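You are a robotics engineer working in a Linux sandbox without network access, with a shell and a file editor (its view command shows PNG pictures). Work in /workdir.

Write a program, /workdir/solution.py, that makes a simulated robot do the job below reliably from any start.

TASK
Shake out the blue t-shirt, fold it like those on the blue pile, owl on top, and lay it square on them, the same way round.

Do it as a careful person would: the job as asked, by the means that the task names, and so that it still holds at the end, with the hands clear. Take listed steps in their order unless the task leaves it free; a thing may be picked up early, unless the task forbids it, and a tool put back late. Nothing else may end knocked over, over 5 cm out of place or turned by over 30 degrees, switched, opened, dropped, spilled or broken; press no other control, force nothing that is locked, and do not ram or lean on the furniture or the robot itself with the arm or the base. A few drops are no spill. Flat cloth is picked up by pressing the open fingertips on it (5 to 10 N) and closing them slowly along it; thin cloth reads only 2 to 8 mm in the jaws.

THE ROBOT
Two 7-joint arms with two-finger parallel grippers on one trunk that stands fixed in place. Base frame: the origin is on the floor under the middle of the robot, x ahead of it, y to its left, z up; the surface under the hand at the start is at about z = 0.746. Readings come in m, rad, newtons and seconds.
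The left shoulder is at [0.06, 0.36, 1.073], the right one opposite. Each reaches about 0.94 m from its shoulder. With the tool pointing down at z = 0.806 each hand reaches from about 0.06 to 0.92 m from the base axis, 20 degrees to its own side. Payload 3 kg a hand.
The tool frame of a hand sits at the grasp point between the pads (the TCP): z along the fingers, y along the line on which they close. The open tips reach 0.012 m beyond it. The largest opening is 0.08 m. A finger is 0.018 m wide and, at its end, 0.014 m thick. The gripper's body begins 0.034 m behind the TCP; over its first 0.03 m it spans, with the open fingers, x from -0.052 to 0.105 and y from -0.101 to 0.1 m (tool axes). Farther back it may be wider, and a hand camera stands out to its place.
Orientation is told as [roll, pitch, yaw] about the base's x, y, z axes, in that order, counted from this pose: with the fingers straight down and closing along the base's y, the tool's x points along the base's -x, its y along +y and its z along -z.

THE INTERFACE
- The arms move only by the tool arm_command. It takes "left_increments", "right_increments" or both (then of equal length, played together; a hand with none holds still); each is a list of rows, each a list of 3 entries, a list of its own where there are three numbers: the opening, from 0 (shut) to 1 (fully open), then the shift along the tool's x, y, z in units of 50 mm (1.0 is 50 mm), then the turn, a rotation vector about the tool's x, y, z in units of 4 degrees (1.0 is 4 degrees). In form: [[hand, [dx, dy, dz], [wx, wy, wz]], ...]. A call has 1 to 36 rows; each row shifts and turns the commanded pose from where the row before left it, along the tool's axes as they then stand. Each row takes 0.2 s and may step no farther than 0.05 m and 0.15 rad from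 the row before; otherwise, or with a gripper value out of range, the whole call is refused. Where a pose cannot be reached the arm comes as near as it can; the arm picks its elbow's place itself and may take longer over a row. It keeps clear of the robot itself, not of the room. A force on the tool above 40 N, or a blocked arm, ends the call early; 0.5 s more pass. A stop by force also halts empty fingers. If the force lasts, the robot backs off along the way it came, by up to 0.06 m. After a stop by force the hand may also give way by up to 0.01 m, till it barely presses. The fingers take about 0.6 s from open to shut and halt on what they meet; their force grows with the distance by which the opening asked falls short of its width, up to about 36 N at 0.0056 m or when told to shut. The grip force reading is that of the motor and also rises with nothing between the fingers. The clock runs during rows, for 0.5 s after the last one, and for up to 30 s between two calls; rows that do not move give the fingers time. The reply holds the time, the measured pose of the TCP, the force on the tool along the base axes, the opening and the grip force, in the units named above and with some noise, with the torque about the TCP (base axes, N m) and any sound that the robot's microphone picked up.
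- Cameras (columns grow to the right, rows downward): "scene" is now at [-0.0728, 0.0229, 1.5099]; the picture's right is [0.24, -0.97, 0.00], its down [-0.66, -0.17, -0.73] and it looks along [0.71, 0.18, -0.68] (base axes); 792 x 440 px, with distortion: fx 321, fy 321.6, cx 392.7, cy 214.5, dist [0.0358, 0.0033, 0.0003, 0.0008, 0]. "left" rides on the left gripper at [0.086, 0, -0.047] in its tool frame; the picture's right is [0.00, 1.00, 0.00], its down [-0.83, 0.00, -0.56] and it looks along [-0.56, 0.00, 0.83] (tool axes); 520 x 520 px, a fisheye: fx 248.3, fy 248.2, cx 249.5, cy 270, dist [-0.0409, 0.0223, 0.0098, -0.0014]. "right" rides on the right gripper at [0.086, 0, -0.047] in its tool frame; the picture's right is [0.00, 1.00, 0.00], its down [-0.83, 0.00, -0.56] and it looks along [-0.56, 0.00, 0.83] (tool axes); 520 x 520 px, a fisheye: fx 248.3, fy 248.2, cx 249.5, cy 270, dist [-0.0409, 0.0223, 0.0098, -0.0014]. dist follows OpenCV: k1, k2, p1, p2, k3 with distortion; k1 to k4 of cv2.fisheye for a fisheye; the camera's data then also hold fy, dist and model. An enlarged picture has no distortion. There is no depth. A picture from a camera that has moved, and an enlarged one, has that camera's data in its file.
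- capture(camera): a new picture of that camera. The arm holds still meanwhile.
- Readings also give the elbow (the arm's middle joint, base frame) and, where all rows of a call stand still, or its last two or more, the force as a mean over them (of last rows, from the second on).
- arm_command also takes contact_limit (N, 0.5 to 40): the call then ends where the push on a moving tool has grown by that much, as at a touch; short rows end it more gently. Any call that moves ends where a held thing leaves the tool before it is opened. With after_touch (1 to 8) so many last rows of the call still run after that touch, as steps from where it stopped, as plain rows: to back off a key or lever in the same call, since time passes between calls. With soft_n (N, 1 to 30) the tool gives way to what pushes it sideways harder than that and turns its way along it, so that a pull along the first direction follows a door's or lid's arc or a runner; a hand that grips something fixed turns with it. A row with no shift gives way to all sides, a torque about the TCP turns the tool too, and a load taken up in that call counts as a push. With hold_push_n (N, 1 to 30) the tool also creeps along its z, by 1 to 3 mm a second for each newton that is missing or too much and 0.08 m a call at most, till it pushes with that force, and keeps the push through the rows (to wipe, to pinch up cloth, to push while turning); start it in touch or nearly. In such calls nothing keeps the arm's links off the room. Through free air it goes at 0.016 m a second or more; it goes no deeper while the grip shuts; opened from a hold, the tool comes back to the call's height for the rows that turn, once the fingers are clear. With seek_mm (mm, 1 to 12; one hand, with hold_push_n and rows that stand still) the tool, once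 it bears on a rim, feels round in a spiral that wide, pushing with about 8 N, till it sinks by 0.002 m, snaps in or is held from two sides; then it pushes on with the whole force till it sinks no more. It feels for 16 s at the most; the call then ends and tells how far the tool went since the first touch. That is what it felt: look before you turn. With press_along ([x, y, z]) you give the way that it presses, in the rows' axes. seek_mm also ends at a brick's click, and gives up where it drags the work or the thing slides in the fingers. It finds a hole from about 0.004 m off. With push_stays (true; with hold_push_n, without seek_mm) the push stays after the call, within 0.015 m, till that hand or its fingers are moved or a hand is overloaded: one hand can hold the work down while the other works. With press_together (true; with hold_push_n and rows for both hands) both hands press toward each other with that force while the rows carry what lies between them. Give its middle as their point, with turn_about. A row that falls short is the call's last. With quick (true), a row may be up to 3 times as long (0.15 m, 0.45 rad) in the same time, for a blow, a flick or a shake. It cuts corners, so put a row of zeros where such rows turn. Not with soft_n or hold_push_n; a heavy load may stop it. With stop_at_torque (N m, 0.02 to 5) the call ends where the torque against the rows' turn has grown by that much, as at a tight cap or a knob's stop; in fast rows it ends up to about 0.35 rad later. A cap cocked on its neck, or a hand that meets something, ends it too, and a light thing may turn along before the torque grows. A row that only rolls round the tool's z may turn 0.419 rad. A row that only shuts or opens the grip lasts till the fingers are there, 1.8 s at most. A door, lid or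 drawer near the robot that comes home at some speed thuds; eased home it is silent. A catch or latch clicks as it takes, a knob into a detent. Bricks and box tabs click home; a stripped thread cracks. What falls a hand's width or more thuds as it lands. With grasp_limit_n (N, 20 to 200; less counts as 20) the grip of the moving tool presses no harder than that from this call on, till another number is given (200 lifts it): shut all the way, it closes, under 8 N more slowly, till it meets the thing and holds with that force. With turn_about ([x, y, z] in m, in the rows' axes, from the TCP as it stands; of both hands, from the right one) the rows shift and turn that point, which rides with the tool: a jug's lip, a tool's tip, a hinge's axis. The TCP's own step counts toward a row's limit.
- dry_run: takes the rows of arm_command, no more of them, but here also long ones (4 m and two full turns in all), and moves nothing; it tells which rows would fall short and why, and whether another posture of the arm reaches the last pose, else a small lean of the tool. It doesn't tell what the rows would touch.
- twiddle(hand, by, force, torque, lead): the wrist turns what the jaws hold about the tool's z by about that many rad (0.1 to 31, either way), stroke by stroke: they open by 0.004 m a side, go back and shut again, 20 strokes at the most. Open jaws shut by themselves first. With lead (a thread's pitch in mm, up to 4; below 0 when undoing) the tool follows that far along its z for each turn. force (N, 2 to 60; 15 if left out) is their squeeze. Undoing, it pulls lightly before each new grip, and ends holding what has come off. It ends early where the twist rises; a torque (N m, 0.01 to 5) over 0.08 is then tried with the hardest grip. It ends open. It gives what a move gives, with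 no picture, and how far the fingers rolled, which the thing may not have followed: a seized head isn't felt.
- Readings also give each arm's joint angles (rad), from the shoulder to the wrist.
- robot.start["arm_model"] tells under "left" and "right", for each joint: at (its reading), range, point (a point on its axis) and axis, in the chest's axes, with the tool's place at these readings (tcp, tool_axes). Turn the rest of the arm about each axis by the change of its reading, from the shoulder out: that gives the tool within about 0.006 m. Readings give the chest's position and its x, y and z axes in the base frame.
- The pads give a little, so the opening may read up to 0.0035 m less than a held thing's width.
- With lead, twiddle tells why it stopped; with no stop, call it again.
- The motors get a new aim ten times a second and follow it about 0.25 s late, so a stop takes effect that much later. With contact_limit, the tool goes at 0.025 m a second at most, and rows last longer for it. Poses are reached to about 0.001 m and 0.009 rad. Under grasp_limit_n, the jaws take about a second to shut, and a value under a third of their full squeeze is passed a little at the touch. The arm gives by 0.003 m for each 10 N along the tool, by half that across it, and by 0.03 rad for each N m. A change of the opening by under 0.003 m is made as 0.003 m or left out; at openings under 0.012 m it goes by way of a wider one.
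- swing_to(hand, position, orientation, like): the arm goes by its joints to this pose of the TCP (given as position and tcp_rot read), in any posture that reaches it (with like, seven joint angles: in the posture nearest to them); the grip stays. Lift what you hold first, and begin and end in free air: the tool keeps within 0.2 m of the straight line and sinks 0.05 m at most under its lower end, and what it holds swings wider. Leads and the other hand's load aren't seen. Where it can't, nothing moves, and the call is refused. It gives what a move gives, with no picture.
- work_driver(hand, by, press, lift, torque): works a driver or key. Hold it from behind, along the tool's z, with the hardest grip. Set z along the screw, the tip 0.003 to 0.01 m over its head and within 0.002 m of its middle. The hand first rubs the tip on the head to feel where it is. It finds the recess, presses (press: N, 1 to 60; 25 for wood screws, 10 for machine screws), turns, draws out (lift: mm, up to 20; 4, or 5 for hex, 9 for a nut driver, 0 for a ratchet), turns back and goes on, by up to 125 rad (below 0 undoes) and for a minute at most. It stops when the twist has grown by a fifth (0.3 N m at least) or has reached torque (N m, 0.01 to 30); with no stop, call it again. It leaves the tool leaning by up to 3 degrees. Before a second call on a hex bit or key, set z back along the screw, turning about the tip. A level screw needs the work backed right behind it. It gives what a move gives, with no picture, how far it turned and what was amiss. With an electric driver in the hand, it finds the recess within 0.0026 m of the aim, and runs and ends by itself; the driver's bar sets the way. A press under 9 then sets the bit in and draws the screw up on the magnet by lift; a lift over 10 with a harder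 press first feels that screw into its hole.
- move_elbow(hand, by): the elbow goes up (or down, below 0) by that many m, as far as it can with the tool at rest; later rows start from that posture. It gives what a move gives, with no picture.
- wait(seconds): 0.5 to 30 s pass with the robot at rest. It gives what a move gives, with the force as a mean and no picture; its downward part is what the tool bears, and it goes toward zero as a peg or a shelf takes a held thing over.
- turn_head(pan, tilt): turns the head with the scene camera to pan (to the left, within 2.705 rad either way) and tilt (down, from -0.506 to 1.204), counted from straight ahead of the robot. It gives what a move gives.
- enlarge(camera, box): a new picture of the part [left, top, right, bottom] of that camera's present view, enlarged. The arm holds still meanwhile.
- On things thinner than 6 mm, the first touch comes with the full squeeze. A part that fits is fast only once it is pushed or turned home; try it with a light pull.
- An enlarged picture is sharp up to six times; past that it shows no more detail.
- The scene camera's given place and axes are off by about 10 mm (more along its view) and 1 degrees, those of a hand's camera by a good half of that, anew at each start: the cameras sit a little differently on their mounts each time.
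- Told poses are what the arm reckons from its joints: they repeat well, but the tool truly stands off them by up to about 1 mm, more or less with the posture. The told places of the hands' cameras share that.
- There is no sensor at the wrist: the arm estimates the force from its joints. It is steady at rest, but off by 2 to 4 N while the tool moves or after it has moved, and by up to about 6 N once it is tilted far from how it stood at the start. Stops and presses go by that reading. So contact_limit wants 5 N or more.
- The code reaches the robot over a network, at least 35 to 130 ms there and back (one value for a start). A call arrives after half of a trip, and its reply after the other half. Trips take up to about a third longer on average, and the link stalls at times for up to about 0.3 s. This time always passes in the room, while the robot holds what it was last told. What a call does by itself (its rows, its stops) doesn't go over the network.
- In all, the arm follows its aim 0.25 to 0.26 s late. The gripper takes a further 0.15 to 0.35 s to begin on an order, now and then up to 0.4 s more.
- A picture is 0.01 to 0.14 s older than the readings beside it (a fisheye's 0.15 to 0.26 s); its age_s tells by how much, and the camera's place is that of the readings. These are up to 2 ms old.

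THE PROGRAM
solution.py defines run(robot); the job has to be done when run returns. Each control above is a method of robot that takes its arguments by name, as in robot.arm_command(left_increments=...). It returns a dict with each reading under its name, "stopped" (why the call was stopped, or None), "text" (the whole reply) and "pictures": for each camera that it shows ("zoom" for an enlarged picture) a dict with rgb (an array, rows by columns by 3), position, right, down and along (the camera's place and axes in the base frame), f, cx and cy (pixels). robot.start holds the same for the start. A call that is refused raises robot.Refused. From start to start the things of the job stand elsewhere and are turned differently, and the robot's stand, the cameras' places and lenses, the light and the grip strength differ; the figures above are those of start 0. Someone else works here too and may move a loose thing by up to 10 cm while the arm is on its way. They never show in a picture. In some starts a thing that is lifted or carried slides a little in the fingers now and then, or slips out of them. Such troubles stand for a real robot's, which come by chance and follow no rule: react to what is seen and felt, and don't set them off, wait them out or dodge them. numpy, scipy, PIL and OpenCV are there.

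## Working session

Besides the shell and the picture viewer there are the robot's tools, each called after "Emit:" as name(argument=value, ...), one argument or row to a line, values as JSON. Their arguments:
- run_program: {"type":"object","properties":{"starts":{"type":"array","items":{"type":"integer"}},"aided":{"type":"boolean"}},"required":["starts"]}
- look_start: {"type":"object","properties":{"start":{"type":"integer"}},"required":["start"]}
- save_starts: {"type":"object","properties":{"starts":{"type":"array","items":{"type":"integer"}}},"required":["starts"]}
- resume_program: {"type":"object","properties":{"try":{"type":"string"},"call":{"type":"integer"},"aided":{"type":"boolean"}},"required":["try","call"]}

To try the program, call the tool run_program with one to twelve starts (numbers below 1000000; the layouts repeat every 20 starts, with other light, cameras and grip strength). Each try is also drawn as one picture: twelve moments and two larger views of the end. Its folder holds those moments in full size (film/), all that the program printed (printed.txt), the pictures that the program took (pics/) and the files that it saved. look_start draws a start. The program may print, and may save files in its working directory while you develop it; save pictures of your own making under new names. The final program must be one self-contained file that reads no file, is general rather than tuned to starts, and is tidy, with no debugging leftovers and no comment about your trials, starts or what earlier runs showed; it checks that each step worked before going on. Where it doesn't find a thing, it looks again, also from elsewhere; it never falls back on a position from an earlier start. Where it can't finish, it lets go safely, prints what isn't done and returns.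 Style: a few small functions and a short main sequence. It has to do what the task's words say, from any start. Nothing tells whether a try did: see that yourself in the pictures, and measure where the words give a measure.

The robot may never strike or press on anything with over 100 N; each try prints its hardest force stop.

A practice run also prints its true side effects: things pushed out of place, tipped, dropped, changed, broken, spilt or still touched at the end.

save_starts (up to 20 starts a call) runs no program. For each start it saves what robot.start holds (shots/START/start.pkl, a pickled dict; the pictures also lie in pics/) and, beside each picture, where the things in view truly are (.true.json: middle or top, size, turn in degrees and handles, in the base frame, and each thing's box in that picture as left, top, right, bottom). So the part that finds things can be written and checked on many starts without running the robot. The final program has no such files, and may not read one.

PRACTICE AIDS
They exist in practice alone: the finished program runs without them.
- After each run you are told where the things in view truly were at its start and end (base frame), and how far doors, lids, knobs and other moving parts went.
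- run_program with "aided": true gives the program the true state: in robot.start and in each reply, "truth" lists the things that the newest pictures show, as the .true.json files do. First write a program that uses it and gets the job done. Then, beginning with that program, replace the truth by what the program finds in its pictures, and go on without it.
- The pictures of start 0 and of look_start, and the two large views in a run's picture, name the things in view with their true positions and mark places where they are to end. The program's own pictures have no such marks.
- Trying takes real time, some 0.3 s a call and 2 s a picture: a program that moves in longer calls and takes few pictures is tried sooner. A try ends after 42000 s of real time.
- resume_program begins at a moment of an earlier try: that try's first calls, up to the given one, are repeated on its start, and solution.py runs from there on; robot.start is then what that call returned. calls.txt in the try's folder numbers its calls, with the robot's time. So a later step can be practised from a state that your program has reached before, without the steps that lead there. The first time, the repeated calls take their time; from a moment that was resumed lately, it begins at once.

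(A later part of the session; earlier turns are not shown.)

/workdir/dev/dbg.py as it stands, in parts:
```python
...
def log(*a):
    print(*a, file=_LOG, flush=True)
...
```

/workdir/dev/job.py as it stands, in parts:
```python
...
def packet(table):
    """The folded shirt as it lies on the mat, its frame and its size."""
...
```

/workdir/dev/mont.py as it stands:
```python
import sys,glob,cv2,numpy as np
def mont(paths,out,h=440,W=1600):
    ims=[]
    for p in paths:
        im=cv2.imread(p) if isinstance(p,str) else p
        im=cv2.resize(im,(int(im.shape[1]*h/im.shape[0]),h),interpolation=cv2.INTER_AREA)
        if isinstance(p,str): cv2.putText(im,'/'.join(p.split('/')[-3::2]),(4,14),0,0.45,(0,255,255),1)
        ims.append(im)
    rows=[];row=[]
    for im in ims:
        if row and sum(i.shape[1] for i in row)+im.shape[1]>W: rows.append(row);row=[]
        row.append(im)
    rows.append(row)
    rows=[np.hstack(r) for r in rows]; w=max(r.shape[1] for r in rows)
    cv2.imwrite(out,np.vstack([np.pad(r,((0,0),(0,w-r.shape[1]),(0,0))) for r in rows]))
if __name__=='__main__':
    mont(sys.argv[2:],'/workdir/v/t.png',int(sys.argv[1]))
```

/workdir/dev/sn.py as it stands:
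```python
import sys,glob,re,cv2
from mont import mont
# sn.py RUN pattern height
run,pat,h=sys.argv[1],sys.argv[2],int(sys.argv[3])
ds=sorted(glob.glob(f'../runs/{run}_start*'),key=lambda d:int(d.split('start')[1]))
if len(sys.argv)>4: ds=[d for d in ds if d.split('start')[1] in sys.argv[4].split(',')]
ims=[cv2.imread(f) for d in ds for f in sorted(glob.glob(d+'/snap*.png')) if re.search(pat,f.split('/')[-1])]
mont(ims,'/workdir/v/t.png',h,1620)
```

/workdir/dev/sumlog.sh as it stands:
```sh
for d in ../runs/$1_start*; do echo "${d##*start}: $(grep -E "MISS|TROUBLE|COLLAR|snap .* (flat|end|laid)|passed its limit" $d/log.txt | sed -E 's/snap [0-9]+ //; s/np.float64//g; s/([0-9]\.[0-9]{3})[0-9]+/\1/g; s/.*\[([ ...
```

Emit:
run_program(
  starts=[160,161,162,168,170,171,172,173,174,175,178,179],
  aided=true,
)

```text
start 160: the program ran to its end; ended at 339 s after 154 calls; force stops 0; side effects: none; picture: runs/048_start160/film.png
truly, at the start (base frame, m): blue t-shirt middle [0.692, 0.244, 0.774], its own corners (two of the hem, then the upper outer ends) [[0.616, 0.222, 0.743], [0.684, 0.246, 0.743], [0.762, 0.159, 0.743], [0.621, 0.306, 0.743]], the middle of its top edge [0.779, 0.24, 0.747], 20% lying open; purple album page middle [0.524, -0.055, 0.756], turned -90.0 degrees; blue album page middle [0.612, -0.055, 0.756], turned -90.0 degrees; album back cover middle [0.552, -0.25, 0.767], turned -90.0 degrees; spacer strip middle [0.662, -0.15, 0.755], turned -90.0 degrees; yellow album page middle [0.7, -0.055, 0.756], turned -90.0 degrees; spacer strip middle [0.662, -0.2, 0.755], turned -90.0 degrees; spacer strip middle [0.662, -0.25, 0.755], turned -90.0 degrees
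truly, at the end (base frame, m): blue t-shirt middle [0.412, 0.875, 0.795], its own corners (two of the hem, then the upper outer ends) [[0.485, 0.931, 0.792], [0.464, 0.841, 0.795], [0.474, 0.884, 0.791], [0.443, 0.85, 0.798]], the middle of its top edge [0.526, 0.879, 0.785], 30% lying open; folded blue t-shirt middle [0.418, 0.878, 0.773], turned -89.0 degrees; folded blue t-shirt middle [0.428, 0.882, 0.752], turned -91.0 degrees; yellow napkin middle [0.662, 0.833, 0.766], its own corners [[0.688, 0.93, 0.768], [0.655, 0.828, 0.742], [0.716, 0.734, 0.742], [0.728, 0.899, 0.742]], 29% lying open; album back cover middle [0.552, -0.25, 0.767], turned -90.0 degrees; spacer strip middle [0.662, -0.25, 0.755], turned -90.0 degrees; spacer strip middle [0.662, -0.2, 0.755], turned -90.0 degrees; purple album page middle [0.524, -0.055, 0.756], turned -90.0 degrees; spacer strip middle [0.662, -0.15, 0.755], turned -90.0 degrees

start 161: the program ran to its end; ended at 343 s after 151 calls; force stops 0; side effects: none; picture: runs/048_start161/film.png
truly, at the start (base frame, m): blue t-shirt middle [0.709, 0.25, 0.774], its own corners (two of the hem, then the upper outer ends) [[0.632, 0.228, 0.743], [0.701, 0.252, 0.743], [0.779, 0.164, 0.743], [0.638, 0.313, 0.743]], the middle of its top edge [0.796, 0.246, 0.747], 20% lying open; purple album page middle [0.524, -0.055, 0.756], turned -90.0 degrees; blue album page middle [0.612, -0.055, 0.756], turned -90.0 degrees; album back cover middle [0.552, -0.25, 0.767], turned -90.0 degrees; spacer strip middle [0.662, -0.15, 0.755], turned -90.0 degrees; yellow album page middle [0.7, -0.055, 0.756], turned -90.0 degrees; spacer strip middle [0.662, -0.2, 0.755], turned -90.0 degrees
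truly, at the end (base frame, m): blue t-shirt middle [0.413, 0.875, 0.796], its own corners (two of the hem, then the upper outer ends) [[0.492, 0.926, 0.791], [0.456, 0.851, 0.794], [0.46, 0.914, 0.796], [0.437, 0.83, 0.805]], the middle of its top edge [0.533, 0.881, 0.784], 28% lying open; folded blue t-shirt middle [0.419, 0.872, 0.773], turned -89.0 degrees; folded blue t-shirt middle [0.429, 0.876, 0.752], turned -92.0 degrees; yellow napkin middle [0.662, 0.834, 0.766], its own corners [[0.687, 0.93, 0.768], [0.654, 0.829, 0.742], [0.716, 0.734, 0.742], [0.728, 0.9, 0.742]], 29% lying open; album back cover middle [0.552, -0.25, 0.767], turned -90.0 degrees; spacer strip middle [0.662, -0.25, 0.755], turned -90.0 degrees; spacer strip middle [0.662, -0.2, 0.755], turned -90.0 degrees; purple album page middle [0.524, -0.055, 0.756], turned -90.0 degrees; spacer strip middle [0.662, -0.15, 0.755], turned -90.0 degrees

start 162: the program ran to its end; ended at 344 s after 151 calls; force stops 0; side effects: none; picture: runs/048_start162/film.png
truly, at the start (base frame, m): blue t-shirt middle [0.707, 0.176, 0.774], its own corners (two of the hem, then the upper outer ends) [[0.632, 0.15, 0.743], [0.7, 0.178, 0.743], [0.782, 0.095, 0.743], [0.633, 0.235, 0.743]], the middle of its top edge [0.794, 0.177, 0.747], 21% lying open; purple album page middle [0.524, -0.155, 0.756], turned -90.0 degrees; blue album page middle [0.612, -0.155, 0.756], turned -90.0 degrees; spacer strip middle [0.662, -0.25, 0.755], turned -90.0 degrees; yellow album page middle [0.7, -0.155, 0.756], turned -90.0 degrees; spacer strip middle [0.662, -0.3, 0.755], turned -90.0 degrees; album back cover middle [0.552, -0.35, 0.767], turned -90.0 degrees; spacer strip middle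 [0.662, -0.35, 0.755], turned -90.0 degrees; yellow napkin middle [0.662, 0.734, 0.766], its own corners [[0.687, 0.83, 0.768], [0.654, 0.729, 0.742], [0.716, 0.634, 0.742], [0.728, 0.8, 0.742]], 29% lying open
truly, at the end (base frame, m): blue t-shirt middle [0.409, 0.775, 0.795], its own corners (two of the hem, then the upper outer ends) [[0.474, 0.851, 0.791], [0.477, 0.745, 0.794], [0.469, 0.79, 0.795], [0.441, 0.723, 0.797]], the middle of its top edge [0.526, 0.785, 0.785], 29% lying open; folded blue t-shirt middle [0.419, 0.77, 0.773], turned -89.0 degrees; folded blue t-shirt middle [0.429, 0.775, 0.752], turned -91.0 degrees; yellow napkin middle [0.662, 0.734, 0.766], its own corners [[0.687, 0.83, 0.768], [0.654, 0.729, 0.742], [0.716, 0.634, 0.742], [0.728, 0.8, 0.742]], 29% lying open; album back cover middle [0.552, -0.35, 0.767], turned -90.0 degrees; purple album page middle [0.524, -0.155, 0.756], turned -90.0 degrees; spacer strip middle [0.662, -0.35, 0.755], turned -90.0 degrees; spacer strip middle [0.662, -0.3, 0.755], turned -90.0 degrees; spacer strip middle [0.662, -0.25, 0.755], turned -90.0 degrees; blue album page middle [0.612, -0.155, 0.756], turned -90.0 degrees; yellow album page middle [0.7, -0.155, 0.756], turned -90.0 degrees

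start 168: the program ran to its end; ended at 357 s after 158 calls; force stops 0; side effects: none; picture: runs/048_start168/film.png
truly, at the start (base frame, m): blue t-shirt middle [0.668, 0.059, 0.774], its own corners (two of the hem, then the upper outer ends) [[0.589, 0.053, 0.743], [0.661, 0.063, 0.743], [0.719, -0.038, 0.743], [0.611, 0.135, 0.743]], the middle of its top edge [0.752, 0.039, 0.747], 21% lying open; blue album page middle [0.612, -0.255, 0.756], turned -90.0 degrees; yellow album page middle [0.7, -0.255, 0.756], turned -90.0 degrees; spacer strip middle [0.662, -0.35, 0.755], turned -90.0 degrees; purple album page middle [0.524, -0.255, 0.756], turned -90.0 degrees; spacer strip middle [0.662, -0.4, 0.755], turned -90.0 degrees; spacer strip middle [0.662, -0.45, 0.755], turned -90.0 degrees; album back cover middle [0.552, -0.45, 0.767], turned -90.0 degrees; album leaflet middle [0.913, -0.45, 0.873], turned -90.0 degrees
truly, at the end (base frame, m): blue t-shirt middle [0.408, 0.673, 0.796], its own corners (two of the hem, then the upper outer ends) [[0.49, 0.742, 0.789], [0.462, 0.617, 0.794], [0.432, 0.634, 0.797], [0.424, 0.633, 0.809]], the middle of its top edge [0.499, 0.65, 0.785], 28% lying open; folded blue t-shirt middle [0.419, 0.673, 0.773], turned -89.0 degrees; folded blue t-shirt middle [0.429, 0.677, 0.752], turned -92.0 degrees; yellow napkin middle [0.662, 0.633, 0.766], its own corners [[0.688, 0.73, 0.768], [0.655, 0.628, 0.742], [0.716, 0.534, 0.742], [0.728, 0.699, 0.742]], 29% lying open; purple album page middle [0.524, -0.255, 0.756], turned -90.0 degrees; album back cover middle [0.552, -0.45, 0.767], turned -90.0 degrees
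Not done: squaring the shirt up (the shirt doesn't lie square on the pile).

start 170: the program ran to its end; ended at 325 s after 153 calls; force stops 0; side effects: none; picture: runs/048_start170/film.png
truly, at the start (base frame, m): blue t-shirt middle [0.679, 0.018, 0.774], its own corners (two of the hem, then the upper outer ends) [[0.6, 0.013, 0.743], [0.672, 0.022, 0.743], [0.73, -0.08, 0.743], [0.623, 0.095, 0.743]], the middle of its top edge [0.763, -0.003, 0.747], 21% lying open; purple album page middle [0.524, -0.305, 0.756], turned -90.0 degrees; blue album page middle [0.612, -0.305, 0.756], turned -90.0 degrees; spacer strip middle [0.662, -0.4, 0.755], turned -90.0 degrees; yellow album page middle [0.7, -0.305, 0.756], turned -90.0 degrees; spacer strip middle [0.662, -0.45, 0.755], turned -90.0 degrees; album back cover middle [0.552, -0.5, 0.767], turned -90.0 degrees; spacer strip middle [0.662, -0.5, 0.755], turned -90.0 degrees
truly, at the end (base frame, m): blue t-shirt middle [0.411, 0.627, 0.795], its own corners (two of the hem, then the upper outer ends) [[0.481, 0.673, 0.79], [0.476, 0.569, 0.799], [0.463, 0.649, 0.795], [0.429, 0.621, 0.8]], the middle of its top edge [0.522, 0.626, 0.785], 30% lying open; folded blue t-shirt middle [0.418, 0.622, 0.773], turned -89.0 degrees; folded blue t-shirt middle [0.428, 0.626, 0.752], turned -92.0 degrees; yellow napkin middle [0.662, 0.583, 0.766], its own corners [[0.688, 0.68, 0.768], [0.655, 0.578, 0.742], [0.716, 0.484, 0.742], [0.728, 0.649, 0.742]], 29% lying open; purple album page middle [0.524, -0.305, 0.756], turned -90.0 degrees; album back cover middle [0.552, -0.5, 0.767], turned -90.0 degrees; blue album page middle [0.612, -0.305, 0.756], turned -90.0 degrees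; spacer strip middle [0.662, -0.4, 0.755], turned -90.0 degrees; spacer strip middle [0.662, -0.45, 0.755], turned -90.0 degrees; spacer strip middle [0.662, -0.5, 0.755], turned -90.0 degrees; yellow album page middle [0.7, -0.305, 0.756], turned -90.0 degrees

start 171: the program ran to its end; ended at 353 s after 154 calls; force stops 0; side effects: none; picture: runs/048_start171/film.png
truly, at the start (base frame, m): blue t-shirt middle [0.724, 0.138, 0.774], its own corners (two of the hem, then the upper outer ends) [[0.646, 0.152, 0.743], [0.718, 0.143, 0.743], [0.748, 0.03, 0.743], [0.689, 0.225, 0.743]], the middle of its top edge [0.8, 0.096, 0.747], 20% lying open; purple album page middle [0.524, -0.155, 0.756], turned -90.0 degrees; blue album page middle [0.612, -0.155, 0.756], turned -90.0 degrees; spacer strip middle [0.662, -0.25, 0.755], turned -90.0 degrees; yellow album page middle [0.7, -0.155, 0.756], turned -90.0 degrees; spacer strip middle [0.662, -0.3, 0.755], turned -90.0 degrees; album back cover middle [0.552, -0.35, 0.767], turned -90.0 degrees; spacer strip middle [0.662, -0.35, 0.755], turned -90.0 degrees; album leaflet middle [0.913, -0.35, 0.873], turned -90.0 degrees
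truly, at the end (base frame, m): blue t-shirt middle [0.413, 0.772, 0.795], its own corners (two of the hem, then the upper outer ends) [[0.503, 0.837, 0.792], [0.465, 0.737, 0.796], [0.446, 0.822, 0.795], [0.448, 0.736, 0.801]], the middle of its top edge [0.529, 0.766, 0.785], 29% lying open; folded blue t-shirt middle [0.418, 0.772, 0.773], turned -89.0 degrees; folded blue t-shirt middle [0.428, 0.776, 0.752], turned -91.0 degrees; yellow napkin middle [0.662, 0.734, 0.766], its own corners [[0.687, 0.83, 0.768], [0.654, 0.729, 0.742], [0.716, 0.634, 0.742], [0.728, 0.8, 0.742]], 29% lying open; album back cover middle [0.552, -0.35, 0.767], turned -90.0 degrees; purple album page middle [0.524, -0.155, 0.756], turned -90.0 degrees; spacer strip middle [0.662, -0.35, 0.755], turned -90.0 degrees; spacer strip middle [0.662, -0.3, 0.755], turned -90.0 degrees; spacer strip middle [0.662, -0.25, 0.755], turned -90.0 degrees; blue album page middle [0.612, -0.155, 0.756], turned -90.0 degrees; yellow album page middle [0.7, -0.155, 0.756], turned -90.0 degrees

start 172: the program ran to its end; ended at 309 s after 145 calls; force stops 0; side effects: none; picture: runs/048_start172/film.png
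truly, at the start (base frame, m): blue t-shirt middle [0.713, -0.16, 0.774], its own corners (two of the hem, then the upper outer ends) [[0.643, -0.196, 0.743], [0.705, -0.159, 0.743], [0.798, -0.23, 0.743], [0.632, -0.112, 0.743]], the middle of its top edge [0.799, -0.147, 0.747], 20% lying open; purple album page middle [0.524, -0.455, 0.756], turned -90.0 degrees; blue album page middle [0.612, -0.455, 0.756], turned -90.0 degrees; yellow album page middle [0.7, -0.455, 0.756], turned -90.0 degrees; yellow napkin middle [0.662, 0.434, 0.766], its own corners [[0.687, 0.53, 0.768], [0.654, 0.429, 0.742], [0.716, 0.334, 0.742], [0.728, 0.5, 0.742]], 29% lying open; spacer strip middle [0.662, -0.55, 0.755], turned -90.0 degrees; folded blue t-shirt middle [0.419, 0.47, 0.773], turned -89.0 degrees
truly, at the end (base frame, m): blue t-shirt middle [0.412, 0.474, 0.796], its own corners (two of the hem, then the upper outer ends) [[0.508, 0.507, 0.794], [0.466, 0.457, 0.792], [0.462, 0.494, 0.796], [0.447, 0.488, 0.793]], the middle of its top edge [0.522, 0.483, 0.785], 28% lying open; folded blue t-shirt middle [0.418, 0.477, 0.773], turned -89.0 degrees; folded blue t-shirt middle [0.428, 0.48, 0.752], turned -92.0 degrees; yellow napkin middle [0.662, 0.434, 0.766], its own corners [[0.687, 0.53, 0.768], [0.654, 0.429, 0.742], [0.716, 0.334, 0.742], [0.728, 0.5, 0.742]], 29% lying open; purple album page middle [0.524, -0.455, 0.756], turned -90.0 degrees; album back cover middle [0.552, -0.65, 0.767], turned -90.0 degrees; blue album page middle [0.612, -0.455, 0.756], turned -90.0 degrees; spacer strip middle [0.662, -0.55, 0.755], turned -90.0 degrees; spacer strip middle [0.662, -0.6, 0.755], turned -90.0 degrees; spacer strip middle [0.662, -0.65, 0.755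], turned -90.0 degrees; yellow album page middle [0.7, -0.455, 0.756], turned -90.0 degrees

start 173: the program ran to its end; ended at 344 s after 161 calls; force stops 0; side effects: none; picture: runs/048_start173/film.png
truly, at the start (base frame, m): blue t-shirt middle [0.682, 0.049, 0.774], its own corners (two of the hem, then the upper outer ends) [[0.604, 0.032, 0.743], [0.674, 0.051, 0.743], [0.745, -0.041, 0.743], [0.616, 0.116, 0.743]], the middle of its top edge [0.768, 0.039, 0.747], 20% lying open; purple album page middle [0.524, -0.255, 0.756], turned -90.0 degrees; blue album page middle [0.612, -0.255, 0.756], turned -90.0 degrees; spacer strip middle [0.662, -0.35, 0.755], turned -90.0 degrees; yellow album page middle [0.7, -0.255, 0.756], turned -90.0 degrees; album back cover middle [0.552, -0.45, 0.767], turned -90.0 degrees; spacer strip middle [0.662, -0.4, 0.755], turned -90.0 degrees; spacer strip middle [0.662, -0.45, 0.755], turned -90.0 degrees
truly, at the end (base frame, m): blue t-shirt middle [0.41, 0.674, 0.796], its own corners (two of the hem, then the upper outer ends) [[0.489, 0.723, 0.79], [0.464, 0.66, 0.792], [0.451, 0.725, 0.792], [0.427, 0.642, 0.804]], the middle of its top edge [0.523, 0.66, 0.785], 28% lying open; folded blue t-shirt middle [0.419, 0.67, 0.773], turned -89.0 degrees; folded blue t-shirt middle [0.429, 0.674, 0.752], turned -91.0 degrees; yellow napkin middle [0.662, 0.633, 0.766], its own corners [[0.688, 0.73, 0.768], [0.655, 0.628, 0.742], [0.716, 0.534, 0.742], [0.728, 0.699, 0.742]], 29% lying open; purple album page middle [0.524, -0.255, 0.756], turned -90.0 degrees; album back cover middle [0.552, -0.45, 0.767], turned -90.0 degrees; blue album page middle [0.612, -0.255, 0.756],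 turned -90.0 degrees; spacer strip middle [0.662, -0.35, 0.755], turned -90.0 degrees; spacer strip middle [0.662, -0.4, 0.755], turned -90.0 degrees; spacer strip middle [0.662, -0.45, 0.755], turned -90.0 degrees; yellow album page middle [0.7, -0.255, 0.756], turned -90.0 degrees

start 174: the program ran to its end; ended at 353 s after 157 calls; force stops 0; side effects: none; picture: runs/048_start174/film.png
truly, at the start (base frame, m): blue t-shirt middle [0.669, 0.001, 0.774], its own corners (two of the hem, then the upper outer ends) [[0.592, 0.022, 0.743], [0.664, 0.006, 0.743], [0.684, -0.108, 0.743], [0.642, 0.091, 0.743]], the middle of its top edge [0.741, -0.048, 0.747], 21% lying open; purple album page middle [0.524, -0.305, 0.756], turned -90.0 degrees; blue album page middle [0.612, -0.305, 0.756], turned -90.0 degrees; spacer strip middle [0.662, -0.4, 0.755], turned -90.0 degrees; yellow album page middle [0.7, -0.305, 0.756], turned -90.0 degrees; album back cover middle [0.552, -0.5, 0.767], turned -90.0 degrees; spacer strip middle [0.662, -0.45, 0.755], turned -90.0 degrees; spacer strip middle [0.662, -0.5, 0.755], turned -90.0 degrees; yellow napkin middle [0.662, 0.583, 0.766], its own corners [[0.688, 0.68, 0.768], [0.655, 0.578, 0.742], [0.716, 0.484, 0.742], [0.728, 0.649, 0.742]], 29% lying open
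truly, at the end (base frame, m): blue t-shirt middle [0.414, 0.622, 0.795], its own corners (two of the hem, then the upper outer ends) [[0.49, 0.683, 0.791], [0.456, 0.571, 0.798], [0.497, 0.583, 0.795], [0.452, 0.58, 0.803]], the middle of its top edge [0.528, 0.649, 0.785], 30% lying open; folded blue t-shirt middle [0.418, 0.626, 0.773], turned -88.0 degrees; folded blue t-shirt middle [0.429, 0.631, 0.752], turned -90.0 degrees; yellow napkin middle [0.662, 0.583, 0.766], its own corners [[0.688, 0.68, 0.768], [0.655, 0.578, 0.742], [0.716, 0.484, 0.742], [0.728, 0.649, 0.742]], 29% lying open; purple album page middle [0.524, -0.305, 0.756], turned -90.0 degrees; album back cover middle [0.552, -0.5, 0.767], turned -90.0 degrees; blue album page middle [0.612, -0.305, 0.756], turned -90.0 degrees; spacer strip middle [0.662, -0.4, 0.755], turned -90.0 degrees; spacer strip middle [0.662, -0.45, 0.755], turned -90.0 degrees; spacer strip middle [0.662, -0.5, 0.755], turned -90.0 degrees; yellow album page middle [0.7, -0.305, 0.756], turned -90.0 degrees

start 175: the program ran to its end; ended at 318 s after 149 calls; force stops 0; side effects: none; picture: runs/048_start175/film.png
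truly, at the start (base frame, m): blue t-shirt middle [0.706, -0.018, 0.774], its own corners (two of the hem, then the upper outer ends) [[0.627, -0.007, 0.743], [0.7, -0.013, 0.743], [0.735, -0.125, 0.743], [0.667, 0.068, 0.743]], the middle of its top edge [0.784, -0.057, 0.747], 21% lying open; blue album page middle [0.662, -0.305, 0.756], turned -90.0 degrees; purple album page middle [0.574, -0.305, 0.756], turned -90.0 degrees; yellow album page middle [0.75, -0.305, 0.756], turned -90.0 degrees; spacer strip middle [0.712, -0.4, 0.755], turned -90.0 degrees; spacer strip middle [0.712, -0.45, 0.755], turned -90.0 degrees; spacer strip middle [0.712, -0.5, 0.755], turned -90.0 degrees; album back cover middle [0.602, -0.5, 0.767], turned -90.0 degrees; album leaflet middle [0.963, -0.5, 0.873], turned -90.0 degrees
truly, at the end (base frame, m): blue t-shirt middle [0.456, 0.622, 0.796], its own corners (two of the hem, then the upper outer ends) [[0.535, 0.658, 0.79], [0.489, 0.613, 0.794], [0.493, 0.649, 0.794], [0.492, 0.637, 0.801]], the middle of its top edge [0.57, 0.607, 0.785], 27% lying open; folded blue t-shirt middle [0.469, 0.626, 0.773], turned -89.0 degrees; folded blue t-shirt middle [0.479, 0.629, 0.752], turned -92.0 degrees; yellow napkin middle [0.712, 0.584, 0.766], its own corners [[0.737, 0.68, 0.768], [0.704, 0.579, 0.742], [0.766, 0.484, 0.742], [0.778, 0.65, 0.742]], 29% lying open; purple album page middle [0.574, -0.305, 0.756], turned -90.0 degrees; album back cover middle [0.602, -0.5, 0.767], turned -90.0 degrees; blue album page middle [0.662, -0.305, 0.756], turned -90.0 degrees; spacer strip middle [0.712, -0.4, 0.755], turned -90.0 degrees; spacer strip middle [0.712, -0.45, 0.755], turned -90.0 degrees; spacer strip middle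 [0.712, -0.5, 0.755], turned -90.0 degrees

start 178: the program ran to its end; ended at 323 s after 152 calls; force stops 0; side effects: none; picture: runs/048_start178/film.png
truly, at the start (base frame, m): blue t-shirt middle [0.718, 0.1, 0.774], its own corners (two of the hem, then the upper outer ends) [[0.639, 0.103, 0.743], [0.711, 0.104, 0.743], [0.758, -0.003, 0.743], [0.67, 0.182, 0.743]], the middle of its top edge [0.799, 0.07, 0.747], 21% lying open; purple album page middle [0.524, -0.205, 0.756], turned -90.0 degrees; blue album page middle [0.612, -0.205, 0.756], turned -90.0 degrees; spacer strip middle [0.662, -0.3, 0.755], turned -90.0 degrees; yellow album page middle [0.7, -0.205, 0.756], turned -90.0 degrees; album back cover middle [0.552, -0.4, 0.767], turned -90.0 degrees; spacer strip middle [0.662, -0.35, 0.755], turned -90.0 degrees; spacer strip middle [0.662, -0.4, 0.755], turned -90.0 degrees
truly, at the end (base frame, m): blue t-shirt middle [0.413, 0.726, 0.795], its own corners (two of the hem, then the upper outer ends) [[0.493, 0.768, 0.79], [0.483, 0.687, 0.793], [0.458, 0.788, 0.8], [0.428, 0.71, 0.793]], the middle of its top edge [0.521, 0.737, 0.785], 29% lying open; folded blue t-shirt middle [0.419, 0.726, 0.773], turned -89.0 degrees; folded blue t-shirt middle [0.429, 0.729, 0.752], turned -92.0 degrees; yellow napkin middle [0.662, 0.683, 0.766], its own corners [[0.688, 0.78, 0.768], [0.655, 0.678, 0.742], [0.716, 0.584, 0.742], [0.728, 0.749, 0.742]], 29% lying open; album back cover middle [0.552, -0.4, 0.767], turned -90.0 degrees; purple album page middle [0.524, -0.205, 0.756], turned -90.0 degrees; blue album page middle [0.612, -0.205, 0.756], turned -90.0 degrees; spacer strip middle [0.662, -0.35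, 0.755], turned -90.0 degrees; spacer strip middle [0.662, -0.3, 0.755], turned -90.0 degrees; spacer strip middle [0.662, -0.4, 0.755], turned -90.0 degrees; yellow album page middle [0.7, -0.205, 0.756], turned -90.0 degrees

start 179: the program ran to its end; ended at 323 s after 153 calls; force stops 0; side effects: none; picture: runs/048_start179/film.png
truly, at the start (base frame, m): blue t-shirt middle [0.665, 0.108, 0.774], its own corners (two of the hem, then the upper outer ends) [[0.588, 0.128, 0.743], [0.659, 0.113, 0.743], [0.681, -0.001, 0.743], [0.637, 0.198, 0.743]], the middle of its top edge [0.737, 0.06, 0.747], 21% lying open; purple album page middle [0.524, -0.205, 0.756], turned -90.0 degrees; blue album page middle [0.612, -0.205, 0.756], turned -90.0 degrees; spacer strip middle [0.662, -0.3, 0.755], turned -90.0 degrees; yellow album page middle [0.7, -0.205, 0.756], turned -90.0 degrees; spacer strip middle [0.662, -0.35, 0.755], turned -90.0 degrees; album back cover middle [0.552, -0.4, 0.767], turned -90.0 degrees; spacer strip middle [0.662, -0.4, 0.755], turned -90.0 degrees
truly, at the end (base frame, m): blue t-shirt middle [0.411, 0.727, 0.796], its own corners (two of the hem, then the upper outer ends) [[0.485, 0.785, 0.788], [0.465, 0.702, 0.796], [0.475, 0.714, 0.789], [0.428, 0.698, 0.805]], the middle of its top edge [0.527, 0.738, 0.785], 29% lying open; folded blue t-shirt middle [0.419, 0.726, 0.773], turned -90.0 degrees; folded blue t-shirt middle [0.429, 0.729, 0.752], turned -92.0 degrees; yellow napkin middle [0.662, 0.683, 0.766], its own corners [[0.688, 0.78, 0.768], [0.655, 0.678, 0.742], [0.716, 0.584, 0.742], [0.728, 0.749, 0.742]], 29% lying open; album back cover middle [0.552, -0.4, 0.767], turned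 -90.0 degrees; purple album page middle [0.524, -0.205, 0.756], turned -90.0 degrees; blue album page middle [0.612, -0.205, 0.756], turned -90.0 degrees; spacer strip middle [0.662, -0.35, 0.755], turned -90.0 degrees; spacer strip middle [0.662, -0.3, 0.755], turned -90.0 degrees; spacer strip middle [0.662, -0.4, 0.755], turned -90.0 degrees; yellow album page middle [0.7, -0.205, 0.756], turned -90.0 degrees
```

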